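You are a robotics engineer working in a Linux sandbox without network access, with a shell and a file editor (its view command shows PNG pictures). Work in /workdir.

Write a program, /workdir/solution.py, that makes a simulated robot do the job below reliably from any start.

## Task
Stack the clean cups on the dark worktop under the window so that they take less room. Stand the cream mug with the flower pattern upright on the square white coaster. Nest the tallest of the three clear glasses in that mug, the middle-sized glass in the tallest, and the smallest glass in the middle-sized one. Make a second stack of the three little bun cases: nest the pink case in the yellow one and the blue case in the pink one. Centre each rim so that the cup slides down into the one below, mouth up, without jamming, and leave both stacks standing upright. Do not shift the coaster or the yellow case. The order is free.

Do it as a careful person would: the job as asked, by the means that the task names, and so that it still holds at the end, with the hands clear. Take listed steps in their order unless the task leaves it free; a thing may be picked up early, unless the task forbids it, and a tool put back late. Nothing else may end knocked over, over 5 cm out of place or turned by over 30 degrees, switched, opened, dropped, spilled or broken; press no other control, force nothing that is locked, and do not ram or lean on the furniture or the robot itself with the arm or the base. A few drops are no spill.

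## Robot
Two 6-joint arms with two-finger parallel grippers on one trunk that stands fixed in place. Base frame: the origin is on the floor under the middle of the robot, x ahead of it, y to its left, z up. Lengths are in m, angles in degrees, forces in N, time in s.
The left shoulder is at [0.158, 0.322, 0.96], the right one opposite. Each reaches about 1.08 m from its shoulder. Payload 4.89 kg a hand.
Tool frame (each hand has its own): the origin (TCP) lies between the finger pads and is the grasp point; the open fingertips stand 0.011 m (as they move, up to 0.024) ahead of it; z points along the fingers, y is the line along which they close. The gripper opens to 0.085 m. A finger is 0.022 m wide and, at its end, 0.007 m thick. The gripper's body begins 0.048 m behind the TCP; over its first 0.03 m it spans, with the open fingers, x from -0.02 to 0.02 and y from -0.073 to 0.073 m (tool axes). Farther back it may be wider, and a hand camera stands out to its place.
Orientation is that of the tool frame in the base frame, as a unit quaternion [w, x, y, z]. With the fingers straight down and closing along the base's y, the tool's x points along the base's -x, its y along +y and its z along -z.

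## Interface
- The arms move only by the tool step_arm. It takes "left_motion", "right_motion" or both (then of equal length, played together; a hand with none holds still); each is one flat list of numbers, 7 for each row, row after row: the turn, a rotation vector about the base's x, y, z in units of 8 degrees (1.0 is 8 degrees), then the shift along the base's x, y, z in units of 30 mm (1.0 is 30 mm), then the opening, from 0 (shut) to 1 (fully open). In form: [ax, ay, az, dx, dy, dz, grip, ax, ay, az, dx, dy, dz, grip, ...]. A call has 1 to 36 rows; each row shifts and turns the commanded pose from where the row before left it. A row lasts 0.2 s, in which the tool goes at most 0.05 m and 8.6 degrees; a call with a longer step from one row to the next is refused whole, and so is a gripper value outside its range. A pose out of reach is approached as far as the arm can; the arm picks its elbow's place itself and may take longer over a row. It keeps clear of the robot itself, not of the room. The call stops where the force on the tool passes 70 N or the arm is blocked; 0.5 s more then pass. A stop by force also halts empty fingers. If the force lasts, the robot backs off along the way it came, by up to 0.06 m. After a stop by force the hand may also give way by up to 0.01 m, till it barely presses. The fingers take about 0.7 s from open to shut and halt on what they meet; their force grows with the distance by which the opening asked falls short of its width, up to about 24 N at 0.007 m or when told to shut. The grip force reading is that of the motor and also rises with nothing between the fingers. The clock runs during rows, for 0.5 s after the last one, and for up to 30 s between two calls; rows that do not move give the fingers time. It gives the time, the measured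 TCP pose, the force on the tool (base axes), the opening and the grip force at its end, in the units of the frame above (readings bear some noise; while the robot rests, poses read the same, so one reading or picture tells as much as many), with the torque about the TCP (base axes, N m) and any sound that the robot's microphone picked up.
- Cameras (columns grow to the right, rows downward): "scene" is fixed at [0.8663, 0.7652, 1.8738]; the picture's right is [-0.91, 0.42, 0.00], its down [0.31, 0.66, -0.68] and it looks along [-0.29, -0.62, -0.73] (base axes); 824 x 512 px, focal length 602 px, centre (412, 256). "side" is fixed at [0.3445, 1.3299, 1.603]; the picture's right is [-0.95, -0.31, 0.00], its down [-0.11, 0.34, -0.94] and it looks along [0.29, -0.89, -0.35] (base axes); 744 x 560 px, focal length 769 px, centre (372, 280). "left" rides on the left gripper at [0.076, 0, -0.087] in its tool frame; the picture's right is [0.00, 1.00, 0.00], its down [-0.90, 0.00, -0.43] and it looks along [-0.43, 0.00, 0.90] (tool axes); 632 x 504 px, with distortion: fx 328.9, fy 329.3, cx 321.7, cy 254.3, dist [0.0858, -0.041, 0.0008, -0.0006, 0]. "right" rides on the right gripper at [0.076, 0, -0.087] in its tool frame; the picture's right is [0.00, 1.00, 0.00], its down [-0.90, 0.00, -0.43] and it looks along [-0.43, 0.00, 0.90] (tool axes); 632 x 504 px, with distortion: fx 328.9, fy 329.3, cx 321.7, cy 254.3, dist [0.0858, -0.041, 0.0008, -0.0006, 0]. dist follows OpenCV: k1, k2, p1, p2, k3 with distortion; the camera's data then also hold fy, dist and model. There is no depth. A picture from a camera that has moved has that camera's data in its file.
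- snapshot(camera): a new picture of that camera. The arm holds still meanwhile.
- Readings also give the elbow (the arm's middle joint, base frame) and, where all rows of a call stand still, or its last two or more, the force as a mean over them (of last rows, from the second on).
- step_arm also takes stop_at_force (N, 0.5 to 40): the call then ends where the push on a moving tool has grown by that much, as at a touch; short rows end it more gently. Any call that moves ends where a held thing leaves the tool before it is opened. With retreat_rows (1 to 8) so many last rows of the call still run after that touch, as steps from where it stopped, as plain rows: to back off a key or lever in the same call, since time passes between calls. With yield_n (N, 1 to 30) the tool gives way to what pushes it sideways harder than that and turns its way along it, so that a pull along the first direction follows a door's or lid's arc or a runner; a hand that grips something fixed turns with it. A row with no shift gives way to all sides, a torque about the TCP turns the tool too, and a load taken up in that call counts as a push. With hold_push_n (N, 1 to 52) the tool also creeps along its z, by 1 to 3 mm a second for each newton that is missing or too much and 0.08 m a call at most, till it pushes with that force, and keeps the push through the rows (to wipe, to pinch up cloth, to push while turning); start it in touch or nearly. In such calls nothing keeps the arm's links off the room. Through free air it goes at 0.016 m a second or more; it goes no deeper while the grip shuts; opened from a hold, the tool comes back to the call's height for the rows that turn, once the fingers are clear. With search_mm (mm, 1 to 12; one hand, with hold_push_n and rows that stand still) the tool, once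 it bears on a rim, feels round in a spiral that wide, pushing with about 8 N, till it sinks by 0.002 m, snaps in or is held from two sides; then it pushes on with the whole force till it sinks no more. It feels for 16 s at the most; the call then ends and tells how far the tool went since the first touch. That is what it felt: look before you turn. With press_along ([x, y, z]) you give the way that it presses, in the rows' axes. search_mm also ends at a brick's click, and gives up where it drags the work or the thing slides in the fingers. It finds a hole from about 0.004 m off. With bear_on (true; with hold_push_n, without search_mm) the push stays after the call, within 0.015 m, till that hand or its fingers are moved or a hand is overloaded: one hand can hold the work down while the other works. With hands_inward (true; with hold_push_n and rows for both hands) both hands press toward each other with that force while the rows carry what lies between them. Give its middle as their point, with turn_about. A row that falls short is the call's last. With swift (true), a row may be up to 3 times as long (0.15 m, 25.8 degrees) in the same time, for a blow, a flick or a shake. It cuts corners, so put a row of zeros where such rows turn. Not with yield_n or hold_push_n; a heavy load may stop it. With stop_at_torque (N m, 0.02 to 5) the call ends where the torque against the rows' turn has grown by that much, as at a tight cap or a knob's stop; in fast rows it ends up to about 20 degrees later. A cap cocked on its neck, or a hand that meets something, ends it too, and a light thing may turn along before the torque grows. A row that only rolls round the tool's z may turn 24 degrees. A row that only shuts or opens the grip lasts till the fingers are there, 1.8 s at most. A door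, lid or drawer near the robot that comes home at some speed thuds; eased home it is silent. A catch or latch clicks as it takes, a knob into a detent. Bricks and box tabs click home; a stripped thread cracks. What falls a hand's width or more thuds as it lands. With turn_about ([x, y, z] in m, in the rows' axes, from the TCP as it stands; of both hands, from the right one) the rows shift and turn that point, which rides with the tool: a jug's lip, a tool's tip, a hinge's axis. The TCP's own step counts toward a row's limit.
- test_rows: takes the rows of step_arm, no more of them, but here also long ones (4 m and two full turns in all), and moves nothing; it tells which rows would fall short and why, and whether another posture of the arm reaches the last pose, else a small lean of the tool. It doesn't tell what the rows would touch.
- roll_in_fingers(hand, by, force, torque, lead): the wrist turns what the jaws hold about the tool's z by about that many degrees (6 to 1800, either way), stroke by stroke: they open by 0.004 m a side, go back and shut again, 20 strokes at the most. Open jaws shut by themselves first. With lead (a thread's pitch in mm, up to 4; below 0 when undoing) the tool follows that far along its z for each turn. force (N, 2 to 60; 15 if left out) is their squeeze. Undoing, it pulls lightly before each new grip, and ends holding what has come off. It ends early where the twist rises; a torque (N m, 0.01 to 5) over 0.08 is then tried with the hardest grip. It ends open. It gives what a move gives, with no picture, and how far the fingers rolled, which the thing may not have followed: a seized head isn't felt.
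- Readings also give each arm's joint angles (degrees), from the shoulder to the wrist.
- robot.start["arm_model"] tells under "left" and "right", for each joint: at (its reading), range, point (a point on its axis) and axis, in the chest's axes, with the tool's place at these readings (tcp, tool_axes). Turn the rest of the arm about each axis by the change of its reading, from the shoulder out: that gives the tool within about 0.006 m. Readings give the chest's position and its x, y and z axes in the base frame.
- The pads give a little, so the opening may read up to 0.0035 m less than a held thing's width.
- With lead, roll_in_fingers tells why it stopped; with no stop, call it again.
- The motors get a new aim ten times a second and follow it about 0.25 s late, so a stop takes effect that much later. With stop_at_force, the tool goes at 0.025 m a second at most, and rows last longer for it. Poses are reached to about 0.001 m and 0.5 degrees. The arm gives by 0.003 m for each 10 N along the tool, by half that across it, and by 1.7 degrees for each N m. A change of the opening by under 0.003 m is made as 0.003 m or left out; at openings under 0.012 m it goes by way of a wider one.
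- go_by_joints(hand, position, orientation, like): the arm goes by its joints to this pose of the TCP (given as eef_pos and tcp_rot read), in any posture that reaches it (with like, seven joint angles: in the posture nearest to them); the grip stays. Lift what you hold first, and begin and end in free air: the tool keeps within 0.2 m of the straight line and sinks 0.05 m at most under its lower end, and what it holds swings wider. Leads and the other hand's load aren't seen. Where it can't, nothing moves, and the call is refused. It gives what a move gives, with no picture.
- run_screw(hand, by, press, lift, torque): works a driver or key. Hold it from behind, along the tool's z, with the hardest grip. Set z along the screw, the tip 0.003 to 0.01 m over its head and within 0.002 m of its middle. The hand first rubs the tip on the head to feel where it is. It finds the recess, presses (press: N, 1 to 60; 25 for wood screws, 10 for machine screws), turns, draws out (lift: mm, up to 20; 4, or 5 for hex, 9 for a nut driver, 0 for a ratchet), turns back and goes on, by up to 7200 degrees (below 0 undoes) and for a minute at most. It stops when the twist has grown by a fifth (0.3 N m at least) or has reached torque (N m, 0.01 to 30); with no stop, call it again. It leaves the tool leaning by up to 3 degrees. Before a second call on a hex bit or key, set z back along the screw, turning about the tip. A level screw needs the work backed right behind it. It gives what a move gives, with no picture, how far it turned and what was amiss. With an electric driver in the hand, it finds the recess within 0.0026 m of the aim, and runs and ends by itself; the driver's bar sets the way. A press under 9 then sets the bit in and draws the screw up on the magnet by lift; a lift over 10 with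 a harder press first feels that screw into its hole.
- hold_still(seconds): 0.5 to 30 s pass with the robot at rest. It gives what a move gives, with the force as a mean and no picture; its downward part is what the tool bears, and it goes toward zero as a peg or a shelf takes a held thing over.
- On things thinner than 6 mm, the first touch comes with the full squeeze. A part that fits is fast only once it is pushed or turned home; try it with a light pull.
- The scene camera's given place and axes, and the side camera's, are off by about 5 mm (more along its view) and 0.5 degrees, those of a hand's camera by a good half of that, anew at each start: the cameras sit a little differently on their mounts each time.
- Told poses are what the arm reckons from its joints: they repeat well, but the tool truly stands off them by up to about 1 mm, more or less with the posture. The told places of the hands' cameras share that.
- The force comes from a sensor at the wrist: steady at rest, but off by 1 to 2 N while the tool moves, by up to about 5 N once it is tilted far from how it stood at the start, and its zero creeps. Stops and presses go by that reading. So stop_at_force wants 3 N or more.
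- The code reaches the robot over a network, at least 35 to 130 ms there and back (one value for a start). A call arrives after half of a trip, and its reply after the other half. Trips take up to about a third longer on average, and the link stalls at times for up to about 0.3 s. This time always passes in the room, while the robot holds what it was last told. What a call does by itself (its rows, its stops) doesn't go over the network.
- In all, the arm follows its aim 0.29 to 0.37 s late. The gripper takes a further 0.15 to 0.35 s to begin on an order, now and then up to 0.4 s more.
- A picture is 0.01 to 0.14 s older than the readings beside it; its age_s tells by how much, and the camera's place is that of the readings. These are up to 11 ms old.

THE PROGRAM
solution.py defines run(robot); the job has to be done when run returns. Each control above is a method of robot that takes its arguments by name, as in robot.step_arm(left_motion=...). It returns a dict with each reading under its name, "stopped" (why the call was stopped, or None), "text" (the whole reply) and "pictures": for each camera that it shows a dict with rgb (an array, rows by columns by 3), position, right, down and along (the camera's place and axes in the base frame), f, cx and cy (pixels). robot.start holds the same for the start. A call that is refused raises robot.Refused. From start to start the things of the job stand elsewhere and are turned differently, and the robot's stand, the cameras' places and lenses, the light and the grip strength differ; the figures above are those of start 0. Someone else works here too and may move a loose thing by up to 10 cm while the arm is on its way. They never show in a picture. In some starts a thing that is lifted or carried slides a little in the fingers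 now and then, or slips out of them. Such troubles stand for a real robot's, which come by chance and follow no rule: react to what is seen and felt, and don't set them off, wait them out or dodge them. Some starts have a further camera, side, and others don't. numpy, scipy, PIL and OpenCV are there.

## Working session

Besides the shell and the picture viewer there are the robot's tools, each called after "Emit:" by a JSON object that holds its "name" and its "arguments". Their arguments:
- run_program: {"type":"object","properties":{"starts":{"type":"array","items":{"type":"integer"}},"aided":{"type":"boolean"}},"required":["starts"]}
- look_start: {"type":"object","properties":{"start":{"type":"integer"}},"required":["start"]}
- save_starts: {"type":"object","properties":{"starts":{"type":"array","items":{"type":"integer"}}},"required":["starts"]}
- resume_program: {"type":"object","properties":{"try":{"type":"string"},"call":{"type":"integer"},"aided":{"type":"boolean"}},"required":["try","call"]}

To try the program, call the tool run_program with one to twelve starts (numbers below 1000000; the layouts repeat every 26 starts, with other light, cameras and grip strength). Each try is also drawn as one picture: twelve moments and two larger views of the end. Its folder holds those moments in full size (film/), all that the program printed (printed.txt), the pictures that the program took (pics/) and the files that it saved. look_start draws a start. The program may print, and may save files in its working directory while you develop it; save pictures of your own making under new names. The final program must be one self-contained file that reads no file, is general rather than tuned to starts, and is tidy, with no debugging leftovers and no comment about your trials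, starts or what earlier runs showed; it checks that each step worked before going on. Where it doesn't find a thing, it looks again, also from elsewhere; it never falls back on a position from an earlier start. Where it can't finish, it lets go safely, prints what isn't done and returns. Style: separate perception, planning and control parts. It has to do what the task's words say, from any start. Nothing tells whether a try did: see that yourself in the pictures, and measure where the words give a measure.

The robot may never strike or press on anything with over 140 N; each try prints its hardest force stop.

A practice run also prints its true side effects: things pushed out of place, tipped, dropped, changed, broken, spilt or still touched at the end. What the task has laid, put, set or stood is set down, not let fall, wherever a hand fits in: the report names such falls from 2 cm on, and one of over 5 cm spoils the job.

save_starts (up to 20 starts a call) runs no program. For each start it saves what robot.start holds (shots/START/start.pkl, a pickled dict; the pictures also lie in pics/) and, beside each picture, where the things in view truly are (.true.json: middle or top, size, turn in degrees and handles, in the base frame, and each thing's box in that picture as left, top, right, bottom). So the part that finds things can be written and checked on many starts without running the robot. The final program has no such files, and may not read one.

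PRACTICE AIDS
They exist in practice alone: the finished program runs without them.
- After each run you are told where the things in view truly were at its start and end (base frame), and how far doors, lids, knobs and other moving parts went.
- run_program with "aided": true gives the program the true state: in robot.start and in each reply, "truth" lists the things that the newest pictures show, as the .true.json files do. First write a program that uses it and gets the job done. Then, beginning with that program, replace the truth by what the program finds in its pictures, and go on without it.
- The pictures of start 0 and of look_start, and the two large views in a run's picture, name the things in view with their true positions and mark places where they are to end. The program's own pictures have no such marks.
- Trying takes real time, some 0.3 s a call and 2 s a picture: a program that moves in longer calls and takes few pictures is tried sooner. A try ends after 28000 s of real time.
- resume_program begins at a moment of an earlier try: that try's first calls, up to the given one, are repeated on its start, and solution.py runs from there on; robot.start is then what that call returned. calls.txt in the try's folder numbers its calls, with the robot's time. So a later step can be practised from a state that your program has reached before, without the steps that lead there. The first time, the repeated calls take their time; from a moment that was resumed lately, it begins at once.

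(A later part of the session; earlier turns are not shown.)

```bash
cd /workdir; mkdir -p dev; cat > dev/survey.py <<'E'
import json,pickle,glob,numpy as np,cv2,os
ims=[]
for s in range(26):
    d=pickle.load(open(f'shots/{s}/start.pkl','rb'))
    t=json.load(open(f'shots/{s}/pics/000_scene.true.json'))['things']
    print('---',s,list(d['pictures']),d['left_eef_pos'],d['right_eef_pos'],d['pictures']['scene']['position'],d['pictures']['scene']['f'], d['pictures']['scene']['rgb'].shape, d['pictures']['left']['f'], d['chest position'])
    for o in t:
        if 'centre' in o: print('   ',o['name'],o['centre'],o.get('size'),o.get('yaw'),o.get('foot_top_z'),o.get('handles',''))
        else: print('        top',o['name'],o['top'],o['size'])
E
python3 dev/survey.py | grep -v "top " | head -300
```

```text
--- 0 ['scene', 'right', 'left', 'side'] [0.4109, 0.5812, 1.2355] [0.4189, -0.2227, 1.2875] [0.8663 0.7652 1.8738] 601.5 (512, 824, 3) 328.9 [-0.0, -0.0001, 0.9601]
    flowered mug [0.825, 0.261, 0.959] [0.117, 0.078, 0.098] 147.0 [0.91, 1.008] [[0.782, 0.289, 0.966]]
    coaster [0.889, 0.029, 0.912] [0.095, 0.095, 0.005] 11.0 [0.91, 0.915] 
    tumbler [0.768, 0.068, 0.96] [0.068, 0.066, 0.1] -144.0 [0.91, 1.01] 
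    juice glass [0.809, -0.103, 0.95] [0.056, 0.055, 0.08] -117.0 [0.91, 0.99] 
    sherry glass [0.793, -0.225, 0.945] [0.05, 0.049, 0.07] 53.0 [0.91, 0.98] 
    bun case [0.926, -0.324, 0.926] [0.068, 0.068, 0.031] -143.0 [0.91, 0.941] 
    bun case [0.916, -0.164, 0.926] [0.068, 0.068, 0.031] -143.0 [0.91, 0.941] 
    microwave start button [0.774, -0.482, 1.341] None None None [[0.774, -0.48, 1.341]]
--- 1 ['scene', 'right', 'left', 'side'] [0.3681, 0.1227, 1.2893] [0.3546, -0.1564, 1.3237] [ 0.2675 -0.4479  1.7863] 679.4 (512, 824, 3) 328.9 [0.0, -0.0002, 0.96]
    flowered mug [0.864, 0.244, 0.959] [0.117, 0.078, 0.098] 139.0 [0.91, 1.008] [[0.825, 0.278, 0.966]]
    coaster [0.951, 0.075, 0.912] [0.095, 0.095, 0.005] -85.0 [0.91, 0.915] 
    tumbler [0.79, 0.07, 0.96] [0.068, 0.066, 0.1] -62.0 [0.91, 1.01] 
    juice glass [0.904, -0.046, 0.95] [0.056, 0.055, 0.08] 84.0 [0.91, 0.99] 
    sherry glass [0.806, -0.221, 0.945] [0.05, 0.049, 0.07] -162.0 [0.91, 0.98] 
    bun case [0.925, -0.313, 0.926] [0.068, 0.068, 0.031] -39.0 [0.91, 0.941] 
    bun case [0.755, -0.128, 0.926] [0.068, 0.068, 0.031] -73.0 [0.91, 0.941] 
--- 2 ['scene', 'right', 'left', 'side'] [0.3802, 0.614, 1.2441] [0.3435, -0.1801, 1.3134] [0.1854 0.6129 1.8972] 703.4 (512, 824, 3) 328.9 [0.0002, 0.0, 0.9599]
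    flowered mug [0.87, 0.235, 0.959] [0.117, 0.078, 0.098] 76.0 [0.91, 1.008] [[0.882, 0.285, 0.966]]
    coaster [0.706, -0.143, 0.912] [0.095, 0.095, 0.005] 20.0 [0.91, 0.915] 
    tumbler [0.745, 0.09, 0.96] [0.068, 0.066, 0.1] 56.0 [0.91, 1.01] 
    juice glass [0.723, 0.202, 0.95] [0.056, 0.055, 0.08] 105.0 [0.91, 0.99] 
    sherry glass [0.864, -0.158, 0.945] [0.05, 0.049, 0.07] 159.0 [0.91, 0.98] 
    bun case [0.924, -0.349, 0.926] [0.068, 0.068, 0.031] 147.0 [0.91, 0.941] 
    bun case [0.706, -0.012, 0.926] [0.068, 0.068, 0.031] -174.0 [0.91, 0.941] 
--- 3 ['scene', 'right', 'left', 'side'] [0.4391, 0.1788, 1.2326] [0.4995, -0.2545, 1.2277] [1.0091 0.6136 1.6397] 549.1 (512, 824, 3) 328.9 [0.0002, 0.0001, 0.96]
    flowered mug [1.04, 0.123, 0.959] [0.117, 0.078, 0.098] -84.0 [0.91, 1.008] [[1.046, 0.072, 0.966]]
    coaster [0.919, -0.039, 0.912] [0.095, 0.095, 0.005] -1.0 [0.91, 0.915] 
    tumbler [0.805, 0.225, 0.96] [0.068, 0.066, 0.1] -162.0 [0.91, 1.01] 
    juice glass [0.812, -0.019, 0.95] [0.056, 0.055, 0.08] 2.0 [0.91, 0.99] 
    sherry glass [0.79, -0.144, 0.945] [0.05, 0.049, 0.07] -118.0 [0.91, 0.98] 
    bun case [0.892, -0.34, 0.926] [0.068, 0.068, 0.031] -143.0 [0.91, 0.941] 
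    bun case [0.927, -0.164, 0.926] [0.068, 0.068, 0.031] -19.0 [0.91, 0.941] 
    microwave start button [0.774, -0.482, 1.341] None None None [[0.774, -0.48, 1.341]]
    bun case [0.749, -0.332, 0.926] [0.068, 0.068, 0.031] -82.0 [0.91, 0.941] 
    microwave time dial [0.796, -0.473, 1.437] None None None [[0.796, -0.471, 1.437]]
--- 4 ['scene', 'right', 'left', 'side'] [0.432, 0.1959, 1.2629] [0.3392, -0.1882, 1.3132] [1.3587 0.1281 1.7487] 454.8 (512, 824, 3) 328.9 [0.0, -0.0002, 0.96]
    flowered mug [1.006, 0.166, 0.959] [0.117, 0.078, 0.098] 80.0 [0.91, 1.008] [[1.015, 0.217, 0.966]]
    coaster [0.819, 0.076, 0.912] [0.095, 0.095, 0.005] -135.0 [0.91, 0.915] 
    tumbler [0.864, 0.217, 0.96] [0.068, 0.066, 0.1] -154.0 [0.91, 1.01] 
    juice glass [0.875, -0.09, 0.95] [0.056, 0.055, 0.08] -113.0 [0.91, 0.99] 
    sherry glass [0.76, -0.249, 0.945] [0.05, 0.049, 0.07] 24.0 [0.91, 0.98] 
    bun case [0.944, -0.245, 0.926] [0.068, 0.068, 0.031] 120.0 [0.91, 0.941] 
    bun case [1.027, -0.36, 0.926] [0.068, 0.068, 0.031] -120.0 [0.91, 0.941] 
--- 5 ['scene', 'right', 'left', 'side'] [0.3727, 0.6053, 1.2465] [0.4774, -0.2937, 1.2626] [ 0.4914 -0.6391  1.8329] 577.3 (512, 824, 3) 328.9 [-0.0001, -0.0, 0.9599]
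    flowered mug [0.924, 0.22, 0.959] [0.117, 0.078, 0.098] 160.0 [0.91, 1.008] [[0.875, 0.238, 0.966]]
    coaster [0.891, -0.093, 0.912] [0.095, 0.095, 0.005] 132.0 [0.91, 0.915] 
    tumbler [0.737, 0.132, 0.96] [0.068, 0.066, 0.1] 137.0 [0.91, 1.01] 
    juice glass [0.73, 0.014, 0.95] [0.056, 0.055, 0.08] 157.0 [0.91, 0.99] 
    sherry glass [0.766, -0.146, 0.945] [0.05, 0.049, 0.07] 165.0 [0.91, 0.98] 
    bun case [0.966, -0.307, 0.926] [0.068, 0.068, 0.031] 165.0 [0.91, 0.941] 
    bun case [0.855, -0.273, 0.926] [0.068, 0.068, 0.031] 103.0 [0.91, 0.941] 
    microwave start button [0.774, -0.482, 1.341] None None None [[0.774, -0.48, 1.341]]
    microwave time dial [0.796, -0.473, 1.437] None None None [[0.796, -0.471, 1.437]]
    bun case [0.737, -0.364, 0.926] [0.068, 0.068, 0.031] 47.0 [0.91, 0.941] 
--- 6 ['scene', 'right', 'left', 'side'] [0.3663, 0.6206, 1.2967] [0.4504, -0.148, 1.2278] [ 0.2746 -0.3813  1.9903] 703.4 (512, 824, 3) 328.9 [0.0002, -0.0, 0.96]
    flowered mug [1.037, 0.325, 0.959] [0.117, 0.078, 0.098] -105.0 [0.91, 1.008] [[1.024, 0.275, 0.966]]
    coaster [0.973, -0.069, 0.912] [0.095, 0.095, 0.005] 172.0 [0.91, 0.915] 
    tumbler [0.78, 0.181, 0.96] [0.068, 0.066, 0.1] 36.0 [0.91, 1.01] 
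    juice glass [0.82, 0.08, 0.95] [0.056, 0.055, 0.08] 50.0 [0.91, 0.99] 
    sherry glass [0.894, -0.16, 0.945] [0.05, 0.049, 0.07] 91.0 [0.91, 0.98] 
    bun case [0.982, -0.211, 0.926] [0.068, 0.068, 0.031] -155.0 [0.91, 0.941] 
    bun case [1.056, -0.333, 0.926] [0.068, 0.068, 0.031] 98.0 [0.91, 0.941] 
--- 7 ['scene', 'right', 'left', 'side'] [0.3736, 0.1048, 1.292] [0.3356, -0.1955, 1.3068] [ 0.3745 -0.7168  1.6772] 557.2 (512, 824, 3) 328.9 [-0.0, -0.0001, 0.96]
    flowered mug [0.817, 0.104, 0.959] [0.117, 0.078, 0.098] 146.0 [0.91, 1.008] [[0.774, 0.133, 0.966]]
    coaster [1.036, 0.145, 0.912] [0.095, 0.095, 0.005] 10.0 [0.91, 0.915] 
    tumbler [0.737, 0.274, 0.96] [0.068, 0.066, 0.1] 133.0 [0.91, 1.01] 
    juice glass [0.873, -0.012, 0.95] [0.056, 0.055, 0.08] -14.0 [0.91, 0.99] 
    sherry glass [0.791, -0.112, 0.945] [0.05, 0.049, 0.07] 17.0 [0.91, 0.98] 
    bun case [0.889, -0.357, 0.926] [0.068, 0.068, 0.031] -178.0 [0.91, 0.941] 
    bun case [0.807, -0.248, 0.926] [0.068, 0.068, 0.031] -170.0 [0.91, 0.941] 
--- 8 ['scene', 'right', 'left', 'side'] [0.3719, 0.6098, 1.2796] [0.3514, -0.1644, 1.2963] [0.5992 0.881  1.8301] 571.9 (512, 824, 3) 328.9 [-0.0001, 0.0, 0.96]
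    flowered mug [0.92, 0.382, 0.959] [0.117, 0.078, 0.098] 27.0 [0.91, 1.008] [[0.966, 0.405, 0.966]]
    coaster [0.932, 0.121, 0.912] [0.095, 0.095, 0.005] 102.0 [0.91, 0.915] 
    tumbler [0.731, 0.107, 0.96] [0.068, 0.066, 0.1] -56.0 [0.91, 1.01] 
    juice glass [0.785, -0.206, 0.95] [0.056, 0.055, 0.08] -176.0 [0.91, 0.99] 
    sherry glass [0.847, -0.112, 0.945] [0.05, 0.049, 0.07] -96.0 [0.91, 0.98] 
    bun case [0.873, -0.228, 0.926] [0.068, 0.068, 0.031] 90.0 [0.91, 0.941] 
    bun case [0.92, -0.14, 0.926] [0.068, 0.068, 0.031] -180.0 [0.91, 0.941] 
--- 9 ['scene', 'right', 'left', 'side'] [0.3644, 0.6136, 1.2402] [0.4922, -0.2681, 1.2213] [1.159  0.8507 2.2164] 703.4 (512, 824, 3) 328.9 [-0.0001, 0.0, 0.9602]
    flowered mug [0.932, 0.312, 0.959] [0.117, 0.078, 0.098] 121.0 [0.91, 1.008] [[0.906, 0.356, 0.966]]
    coaster [0.842, 0.001, 0.912] [0.095, 0.095, 0.005] 111.0 [0.91, 0.915] 
    tumbler [0.764, 0.137, 0.96] [0.068, 0.066, 0.1] 139.0 [0.91, 1.01] 
    juice glass [0.718, 0.012, 0.95] [0.056, 0.055, 0.08] 159.0 [0.91, 0.99] 
    sherry glass [0.775, -0.14, 0.945] [0.05, 0.049, 0.07] -172.0 [0.91, 0.98] 
    bun case [0.947, -0.333, 0.926] [0.068, 0.068, 0.031] -65.0 [0.91, 0.941] 
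    bun case [0.681, -0.186, 0.926] [0.068, 0.068, 0.031] 157.0 [0.91, 0.941] 
    microwave start button [0.724, -0.482, 1.341] None None None [[0.724, -0.48, 1.341]]
    microwave time dial [0.746, -0.473, 1.437] None None None [[0.746, -0.471, 1.437]]
    bun case [0.795, -0.376, 0.926] [0.068, 0.068, 0.031] 170.0 [0.91, 0.941] 
--- 10 ['scene', 'right', 'left', 'side'] [0.3724, 0.1093, 1.2916] [0.3538, -0.1581, 1.3048] [0.6739 0.5    1.8372] 540.0 (512, 824, 3) 328.9 [-0.0001, -0.0, 0.9601]
    flowered mug [0.873, 0.201, 0.959] [0.117, 0.078, 0.098] -163.0 [0.91, 1.008] [[0.824, 0.186, 0.966]]
    coaster [0.86, -0.078, 0.912] [0.095, 0.095, 0.005] -72.0 [0.91, 0.915] 
    tumbler [0.69, 0.095, 0.96] [0.068, 0.066, 0.1] 159.0 [0.91, 1.01] 
    juice glass [0.721, -0.003, 0.95] [0.056, 0.055, 0.08] -41.0 [0.91, 0.99] 
    sherry glass [0.694, -0.123, 0.945] [0.05, 0.049, 0.07] -78.0 [0.91, 0.98] 
    bun case [0.722, -0.342, 0.926] [0.068, 0.068, 0.031] 84.0 [0.91, 0.941] 
    bun case [0.89, -0.252, 0.926] [0.068, 0.068, 0.031] 77.0 [0.91, 0.941] 
--- 11 ['scene', 'right', 'left', 'side'] [0.3986, 0.5892, 1.2364] [0.3559, -0.1538, 1.3169] [ 0.2628 -0.3457  1.9789] 703.4 (512, 824, 3) 328.9 [-0.0001, -0.0, 0.96]
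    flowered mug [1.01, 0.317, 0.959] [0.117, 0.078, 0.098] 31.0 [0.91, 1.008] [[1.054, 0.343, 0.966]]
    coaster [0.944, -0.026, 0.912] [0.095, 0.095, 0.005] 79.0 [0.91, 0.915] 
    tumbler [0.771, 0.05, 0.96] [0.068, 0.066, 0.1] 83.0 [0.91, 1.01] 
    juice glass [0.788, -0.057, 0.95] [0.056, 0.055, 0.08] -167.0 [0.91, 0.99] 
    sherry glass [0.882, -0.19, 0.945] [0.05, 0.049, 0.07] -51.0 [0.91, 0.98] 
    bun case [0.993, -0.381, 0.926] [0.068, 0.068, 0.031] -155.0 [0.91, 0.941] 
    bun case [0.979, -0.137, 0.926] [0.068, 0.068, 0.031] 101.0 [0.91, 0.941] 
--- 12 ['scene', 'right', 'left', 'side'] [0.4523, 0.1434, 1.2288] [0.4247, -0.21, 1.2495] [1.2909 0.3688 1.7057] 509.6 (512, 824, 3) 328.9 [0.0, -0.0002, 0.96]
    flowered mug [0.874, 0.321, 0.959] [0.117, 0.078, 0.098] 14.0 [0.91, 1.008] [[0.924, 0.334, 0.966]]
    coaster [0.97, 0.01, 0.912] [0.095, 0.095, 0.005] 180.0 [0.91, 0.915] 
    tumbler [0.776, -0.007, 0.96] [0.068, 0.066, 0.1] -74.0 [0.91, 1.01] 
    juice glass [0.865, -0.038, 0.95] [0.056, 0.055, 0.08] 101.0 [0.91, 0.99] 
    sherry glass [0.79, -0.184, 0.945] [0.05, 0.049, 0.07] -149.0 [0.91, 0.98] 
    bun case [0.973, -0.24, 0.926] [0.068, 0.068, 0.031] -154.0 [0.91, 0.941] 
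    bun case [0.97, -0.14, 0.926] [0.068, 0.068, 0.031] 180.0 [0.91, 0.941] 
--- 13 ['scene', 'right', 'left', 'side'] [0.4048, 0.6003, 1.2012] [0.408, -0.2416, 1.2934] [0.3418 0.8664 1.7244] 511.1 (512, 824, 3) 328.9 [0.0002, 0.0002, 0.9599]
    flowered mug [0.921, 0.247, 0.959] [0.117, 0.078, 0.098] -154.0 [0.91, 1.008] [[0.875, 0.224, 0.966]]
    coaster [0.983, 0.081, 0.912] [0.095, 0.095, 0.005] -30.0 [0.91, 0.915] 
    tumbler [0.771, 0.182, 0.96] [0.068, 0.066, 0.1] 18.0 [0.91, 1.01] 
    juice glass [0.784, -0.016, 0.95] [0.056, 0.055, 0.08] 71.0 [0.91, 0.99] 
    sherry glass [0.767, -0.256, 0.945] [0.05, 0.049, 0.07] 73.0 [0.91, 0.98] 
    bun case [0.935, -0.27, 0.926] [0.068, 0.068, 0.031] 10.0 [0.91, 0.941] 
    bun case [0.906, -0.171, 0.926] [0.068, 0.068, 0.031] 36.0 [0.91, 0.941] 
    microwave start button [0.774, -0.482, 1.341] None None None [[0.774, -0.48, 1.341]]
--- 14 ['scene', 'right', 'left', 'side'] [0.3819, 0.6019, 1.2012] [0.3569, -0.1529, 1.3196] [1.2376 0.6158 1.7547] 543.5 (512, 824, 3) 328.9 [-0.0, -0.0, 0.96]
    flowered mug [0.842, 0.296, 0.959] [0.117, 0.078, 0.098] -107.0 [0.91, 1.008] [[0.827, 0.247, 0.966]]
    coaster [0.736, 0.017, 0.912] [0.095, 0.095, 0.005] -162.0 [0.91, 0.915] 
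    tumbler [0.773, 0.151, 0.96] [0.068, 0.066, 0.1] 81.0 [0.91, 1.01] 
    juice glass [0.667, -0.088, 0.95] [0.056, 0.055, 0.08] -76.0 [0.91, 0.99] 
    sherry glass [0.791, -0.198, 0.945] [0.05, 0.049, 0.07] -8.0 [0.91, 0.98] 
    bun case [0.857, -0.29, 0.926] [0.068, 0.068, 0.031] 23.0 [0.91, 0.941] 
    bun case [0.886, -0.173, 0.926] [0.068, 0.068, 0.031] 166.0 [0.91, 0.941] 
--- 15 ['scene', 'right', 'left', 'side'] [0.3476, 0.1726, 1.3053] [0.3621, -0.139, 1.3177] [1.1848 0.3574 1.8139] 423.2 (512, 824, 3) 328.9 [0.0001, -0.0, 0.96]
    flowered mug [1.037, 0.149, 0.959] [0.117, 0.078, 0.098] 157.0 [0.91, 1.008] [[0.989, 0.169, 0.966]]
    coaster [0.904, -0.006, 0.912] [0.095, 0.095, 0.005] 99.0 [0.91, 0.915] 
    tumbler [0.811, 0.27, 0.96] [0.068, 0.066, 0.1] -163.0 [0.91, 1.01] 
    juice glass [0.783, 0.119, 0.95] [0.056, 0.055, 0.08] 58.0 [0.91, 0.99] 
    sherry glass [0.722, -0.184, 0.945] [0.05, 0.049, 0.07] 171.0 [0.91, 0.98] 
    bun case [0.856, -0.333, 0.926] [0.068, 0.068, 0.031] -132.0 [0.91, 0.941] 
    bun case [0.929, -0.166, 0.926] [0.068, 0.068, 0.031] -167.0 [0.91, 0.941] 
--- 16 ['scene', 'right', 'left', 'side'] [0.3798, 0.0812, 1.2764] [0.3294, -0.2048, 1.3235] [0.8794 0.5354 1.7639] 526.8 (512, 824, 3) 328.9 [-0.0, -0.0, 0.9601]
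    flowered mug [0.828, 0.158, 0.959] [0.117, 0.078, 0.098] 151.0 [0.91, 1.008] [[0.783, 0.182, 0.966]]
    coaster [0.892, -0.055, 0.912] [0.095, 0.095, 0.005] -10.0 [0.91, 0.915] 
    tumbler [0.99, 0.127, 0.96] [0.068, 0.066, 0.1] -27.0 [0.91, 1.01] 
    juice glass [0.794, -0.102, 0.95] [0.056, 0.055, 0.08] 87.0 [0.91, 0.99] 
    sherry glass [0.885, -0.221, 0.945] [0.05, 0.049, 0.07] 9.0 [0.91, 0.98] 
    bun case [1.011, -0.399, 0.926] [0.068, 0.068, 0.031] 156.0 [0.91, 0.941] 
    bun case [1.014, 0.005, 0.926] [0.068, 0.068, 0.031] -98.0 [0.91, 0.941] 
--- 17 ['scene', 'right', 'left', 'side'] [0.4433, 0.1692, 1.2224] [0.4371, -0.1834, 1.2547] [1.1375 0.2474 1.839 ] 463.0 (512, 824, 3) 328.9 [-0.0, -0.0001, 0.9599]
    flowered mug [0.979, 0.142, 0.959] [0.117, 0.078, 0.098] 119.0 [0.91, 1.008] [[0.954, 0.187, 0.966]]
    coaster [0.901, 0.001, 0.912] [0.095, 0.095, 0.005] 11.0 [0.91, 0.915] 
    tumbler [0.813, 0.214, 0.96] [0.068, 0.066, 0.1] -170.0 [0.91, 1.01] 
    juice glass [0.713, -0.075, 0.95] [0.056, 0.055, 0.08] -140.0 [0.91, 0.99] 
    sherry glass [0.81, -0.207, 0.945] [0.05, 0.049, 0.07] -151.0 [0.91, 0.98] 
    bun case [0.92, -0.253, 0.926] [0.068, 0.068, 0.031] 89.0 [0.91, 0.941] 
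    bun case [0.937, -0.125, 0.926] [0.068, 0.068, 0.031] -4.0 [0.91, 0.941] 
--- 18 ['scene', 'right', 'left', 'side'] [0.444, 0.1677, 1.2465] [0.5143, -0.2218, 1.2216] [0.9732 0.486  1.7627] 546.5 (512, 824, 3) 328.9 [0.0, -0.0, 0.9599]
    flowered mug [1.041, 0.108, 0.959] [0.117, 0.078, 0.098] 7.0 [0.91, 1.008] [[1.092, 0.114, 0.966]]
    coaster [0.893, -0.012, 0.912] [0.095, 0.095, 0.005] -68.0 [0.91, 0.915] 
    tumbler [0.734, 0.064, 0.96] [0.068, 0.066, 0.1] -43.0 [0.91, 1.01] 
    juice glass [0.741, -0.045, 0.95] [0.056, 0.055, 0.08] 100.0 [0.91, 0.99] 
    sherry glass [0.865, -0.215, 0.945] [0.05, 0.049, 0.07] -82.0 [0.91, 0.98] 
    bun case [0.921, -0.343, 0.926] [0.068, 0.068, 0.031] -161.0 [0.91, 0.941] 
    bun case [0.92, -0.14, 0.926] [0.068, 0.068, 0.031] 180.0 [0.91, 0.941] 
    microwave start button [0.774, -0.482, 1.341] None None None [[0.774, -0.48, 1.341]]
    bun case [0.787, -0.364, 0.926] [0.068, 0.068, 0.031] 5.0 [0.91, 0.941] 
--- 19 ['scene', 'right', 'left', 'side'] [0.4442, 0.1661, 1.2279] [0.4443, -0.1648, 1.2457] [0.854  0.5889 1.6644] 590.6 (512, 824, 3) 328.9 [0.0001, -0.0001, 0.96]
    flowered mug [0.966, 0.156, 0.959] [0.117, 0.078, 0.098] -3.0 [0.91, 1.008] [[1.017, 0.153, 0.966]]
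    coaster [0.87, 0.01, 0.912] [0.095, 0.095, 0.005] 180.0 [0.91, 0.915] 
    tumbler [0.751, 0.187, 0.96] [0.068, 0.066, 0.1] -97.0 [0.91, 1.01] 
    juice glass [0.861, 0.127, 0.95] [0.056, 0.055, 0.08] -98.0 [0.91, 0.99] 
    sherry glass [0.738, 0.021, 0.945] [0.05, 0.049, 0.07] 24.0 [0.91, 0.98] 
    bun case [0.817, -0.228, 0.926] [0.068, 0.068, 0.031] -166.0 [0.91, 0.941] 
    bun case [0.788, -0.095, 0.926] [0.068, 0.068, 0.031] 111.0 [0.91, 0.941] 
    microwave start button [0.724, -0.482, 1.341] None None None [[0.724, -0.48, 1.341]]
--- 20 ['scene', 'right', 'left', 'side'] [0.3866, 0.5884, 1.2551] [0.4306, -0.1977, 1.256] [ 1.0107 -0.5084  2.0152] 392.9 (512, 824, 3) 328.9 [0.0002, 0.0001, 0.9599]
    flowered mug [0.886, 0.187, 0.959] [0.117, 0.078, 0.098] -138.0 [0.91, 1.008] [[0.848, 0.153, 0.966]]
    coaster [1.052, 0.108, 0.912] [0.095, 0.095, 0.005] -87.0 [0.91, 0.915] 
    tumbler [0.858, -0.022, 0.96] [0.068, 0.066, 0.1] -2.0 [0.91, 1.01] 
    juice glass [0.958, -0.032, 0.95] [0.056, 0.055, 0.08] -15.0 [0.91, 0.99] 
    sherry glass [0.884, -0.208, 0.945] [0.05, 0.049, 0.07] -134.0 [0.91, 0.98] 
    bun case [1.007, -0.406, 0.926] [0.068, 0.068, 0.031] 53.0 [0.91, 0.941] 
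    bun case [0.795, -0.191, 0.926] [0.068, 0.068, 0.031] -104.0 [0.91, 0.941] 
--- 21 ['scene', 'right', 'left', 'side'] [0.4368, 0.1835, 1.2389] [0.439, -0.1801, 1.2225] [0.6819 0.604  1.7443] 492.0 (512, 824, 3) 328.9 [0.0, 0.0, 0.96]
    flowered mug [0.798, 0.137, 0.959] [0.117, 0.078, 0.098] -158.0 [0.91, 1.008] [[0.75, 0.118, 0.966]]
    coaster [1.044, 0.059, 0.912] [0.095, 0.095, 0.005] -88.0 [0.91, 0.915] 
    tumbler [0.809, 0.318, 0.96] [0.068, 0.066, 0.1] -104.0 [0.91, 1.01] 
    juice glass [0.801, -0.073, 0.95] [0.056, 0.055, 0.08] 32.0 [0.91, 0.99] 
    sherry glass [0.799, 0.004, 0.945] [0.05, 0.049, 0.07] 93.0 [0.91, 0.98] 
    bun case [0.964, -0.326, 0.926] [0.068, 0.068, 0.031] 91.0 [0.91, 0.941] 
    bun case [0.892, -0.181, 0.926] [0.068, 0.068, 0.031] -111.0 [0.91, 0.941] 
--- 22 ['scene', 'right', 'left', 'side'] [0.3596, 0.6229, 1.3046] [0.3529, -0.1601, 1.2891] [ 0.2864 -0.7326  1.6655] 626.9 (512, 824, 3) 328.9 [0.0002, -0.0001, 0.9598]
    flowered mug [1.048, 0.241, 0.959] [0.117, 0.078, 0.098] 9.0 [0.91, 1.008] [[1.099, 0.249, 0.966]]
    coaster [0.824, 0.14, 0.912] [0.095, 0.095, 0.005] -76.0 [0.91, 0.915] 
    tumbler [0.765, 0.257, 0.96] [0.068, 0.066, 0.1] -5.0 [0.91, 1.01] 
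    juice glass [0.821, 0.002, 0.95] [0.056, 0.055, 0.08] 160.0 [0.91, 0.99] 
    sherry glass [0.721, -0.205, 0.945] [0.05, 0.049, 0.07] 62.0 [0.91, 0.98] 
    bun case [0.938, -0.298, 0.926] [0.068, 0.068, 0.031] -87.0 [0.91, 0.941] 
    bun case [0.736, -0.113, 0.926] [0.068, 0.068, 0.031] 113.0 [0.91, 0.941] 
--- 23 ['scene', 'right', 'left', 'side'] [0.3843, 0.601, 1.2877] [0.3538, -0.1571, 1.3265] [0.5963 0.8121 1.8946] 501.6 (512, 824, 3) 328.9 [-0.0001, 0.0001, 0.9601]
    flowered mug [0.934, 0.285, 0.959] [0.117, 0.078, 0.098] -163.0 [0.91, 1.008] [[0.885, 0.269, 0.966]]
    coaster [0.801, 0.094, 0.912] [0.095, 0.095, 0.005] 173.0 [0.91, 0.915] 
    tumbler [0.936, 0.107, 0.96] [0.068, 0.066, 0.1] -91.0 [0.91, 1.01] 
    juice glass [0.748, -0.021, 0.95] [0.056, 0.055, 0.08] -103.0 [0.91, 0.99] 
    sherry glass [0.753, -0.165, 0.945] [0.05, 0.049, 0.07] -32.0 [0.91, 0.98] 
    bun case [0.928, -0.374, 0.926] [0.068, 0.068, 0.031] 38.0 [0.91, 0.941] 
    bun case [0.844, -0.215, 0.926] [0.068, 0.068, 0.031] 21.0 [0.91, 0.941] 
--- 24 ['scene', 'right', 'left', 'side'] [0.38, 0.602, 1.3036] [0.3573, -0.1504, 1.3219] [1.1474 0.8281 1.74  ] 586.0 (512, 824, 3) 328.9 [-0.0, -0.0001, 0.9601]
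    flowered mug [0.94, 0.234, 0.959] [0.117, 0.078, 0.098] 23.0 [0.91, 1.008] [[0.987, 0.254, 0.966]]
    coaster [0.85, 0.016, 0.912] [0.095, 0.095, 0.005] 106.0 [0.91, 0.915] 
    tumbler [0.674, 0.272, 0.96] [0.068, 0.066, 0.1] 128.0 [0.91, 1.01] 
    juice glass [0.668, -0.094, 0.95] [0.056, 0.055, 0.08] -169.0 [0.91, 0.99] 
    sherry glass [0.789, -0.215, 0.945] [0.05, 0.049, 0.07] -105.0 [0.91, 0.98] 
    bun case [0.84, -0.389, 0.926] [0.068, 0.068, 0.031] 52.0 [0.91, 0.941] 
    bun case [0.879, -0.12, 0.926] [0.068, 0.068, 0.031] 55.0 [0.91, 0.941] 
--- 25 ['scene', 'right', 'left', 'side'] [0.3556, 0.6306, 1.272] [0.3721, -0.1118, 1.2654] [1.3995 0.1731 1.9696] 582.8 (512, 824, 3) 328.9 [-0.0, 0.0001, 0.9599]
    flowered mug [0.997, 0.28, 0.959] [0.117, 0.078, 0.098] 136.0 [0.91, 1.008] [[0.96, 0.315, 0.966]]
    coaster [0.883, -0.028, 0.912] [0.095, 0.095, 0.005] -13.0 [0.91, 0.915] 
    tumbler [0.772, 0.303, 0.96] [0.068, 0.066, 0.1] 5.0 [0.91, 1.01] 
    juice glass [0.77, 0.169, 0.95] [0.056, 0.055, 0.08] -112.0 [0.91, 0.99] 
    sherry glass [0.763, -0.2, 0.945] [0.05, 0.049, 0.07] 79.0 [0.91, 0.98] 
    bun case [0.919, -0.34, 0.926] [0.068, 0.068, 0.031] -16.0 [0.91, 0.941] 
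    bun case [0.907, -0.203, 0.926] [0.068, 0.068, 0.031] -55.0 [0.91, 0.941] 
```

```bash
cd /workdir; cat > dev/mont.py <<'E'
import pickle,numpy as np,cv2,sys
def mont(ims,nc,scale=1):
    h,w=ims[0].shape[:2]
    while len(ims)%nc: ims.append(np.zeros_like(ims[0]))
    m=np.vstack([np.hstack(ims[i:i+nc]) for i in range(0,len(ims),nc)])
    return cv2.resize(m,None,fx=scale,fy=scale,interpolation=cv2.INTER_AREA) if scale!=1 else m
if __name__=='__main__':
    for k,rng in enumerate([range(1,7),range(7,13),range(13,19),range(19,26)]):
        ims=[]
        for s in rng:
            d=pickle.load(open(f'shots/{s}/start.pkl','rb'))
            im=d['pictures']['scene']['rgb'][:,:,::-1].copy()
            cv2.putText(im,str(s),(10,30),0,1,(0,255,0),2); ims.append(im)
        cv2.imwrite(f'dev/m{k}.jpg',mont(ims,2),[1,92])
E
python3 dev/mont.py
```

```text
(no output)
```

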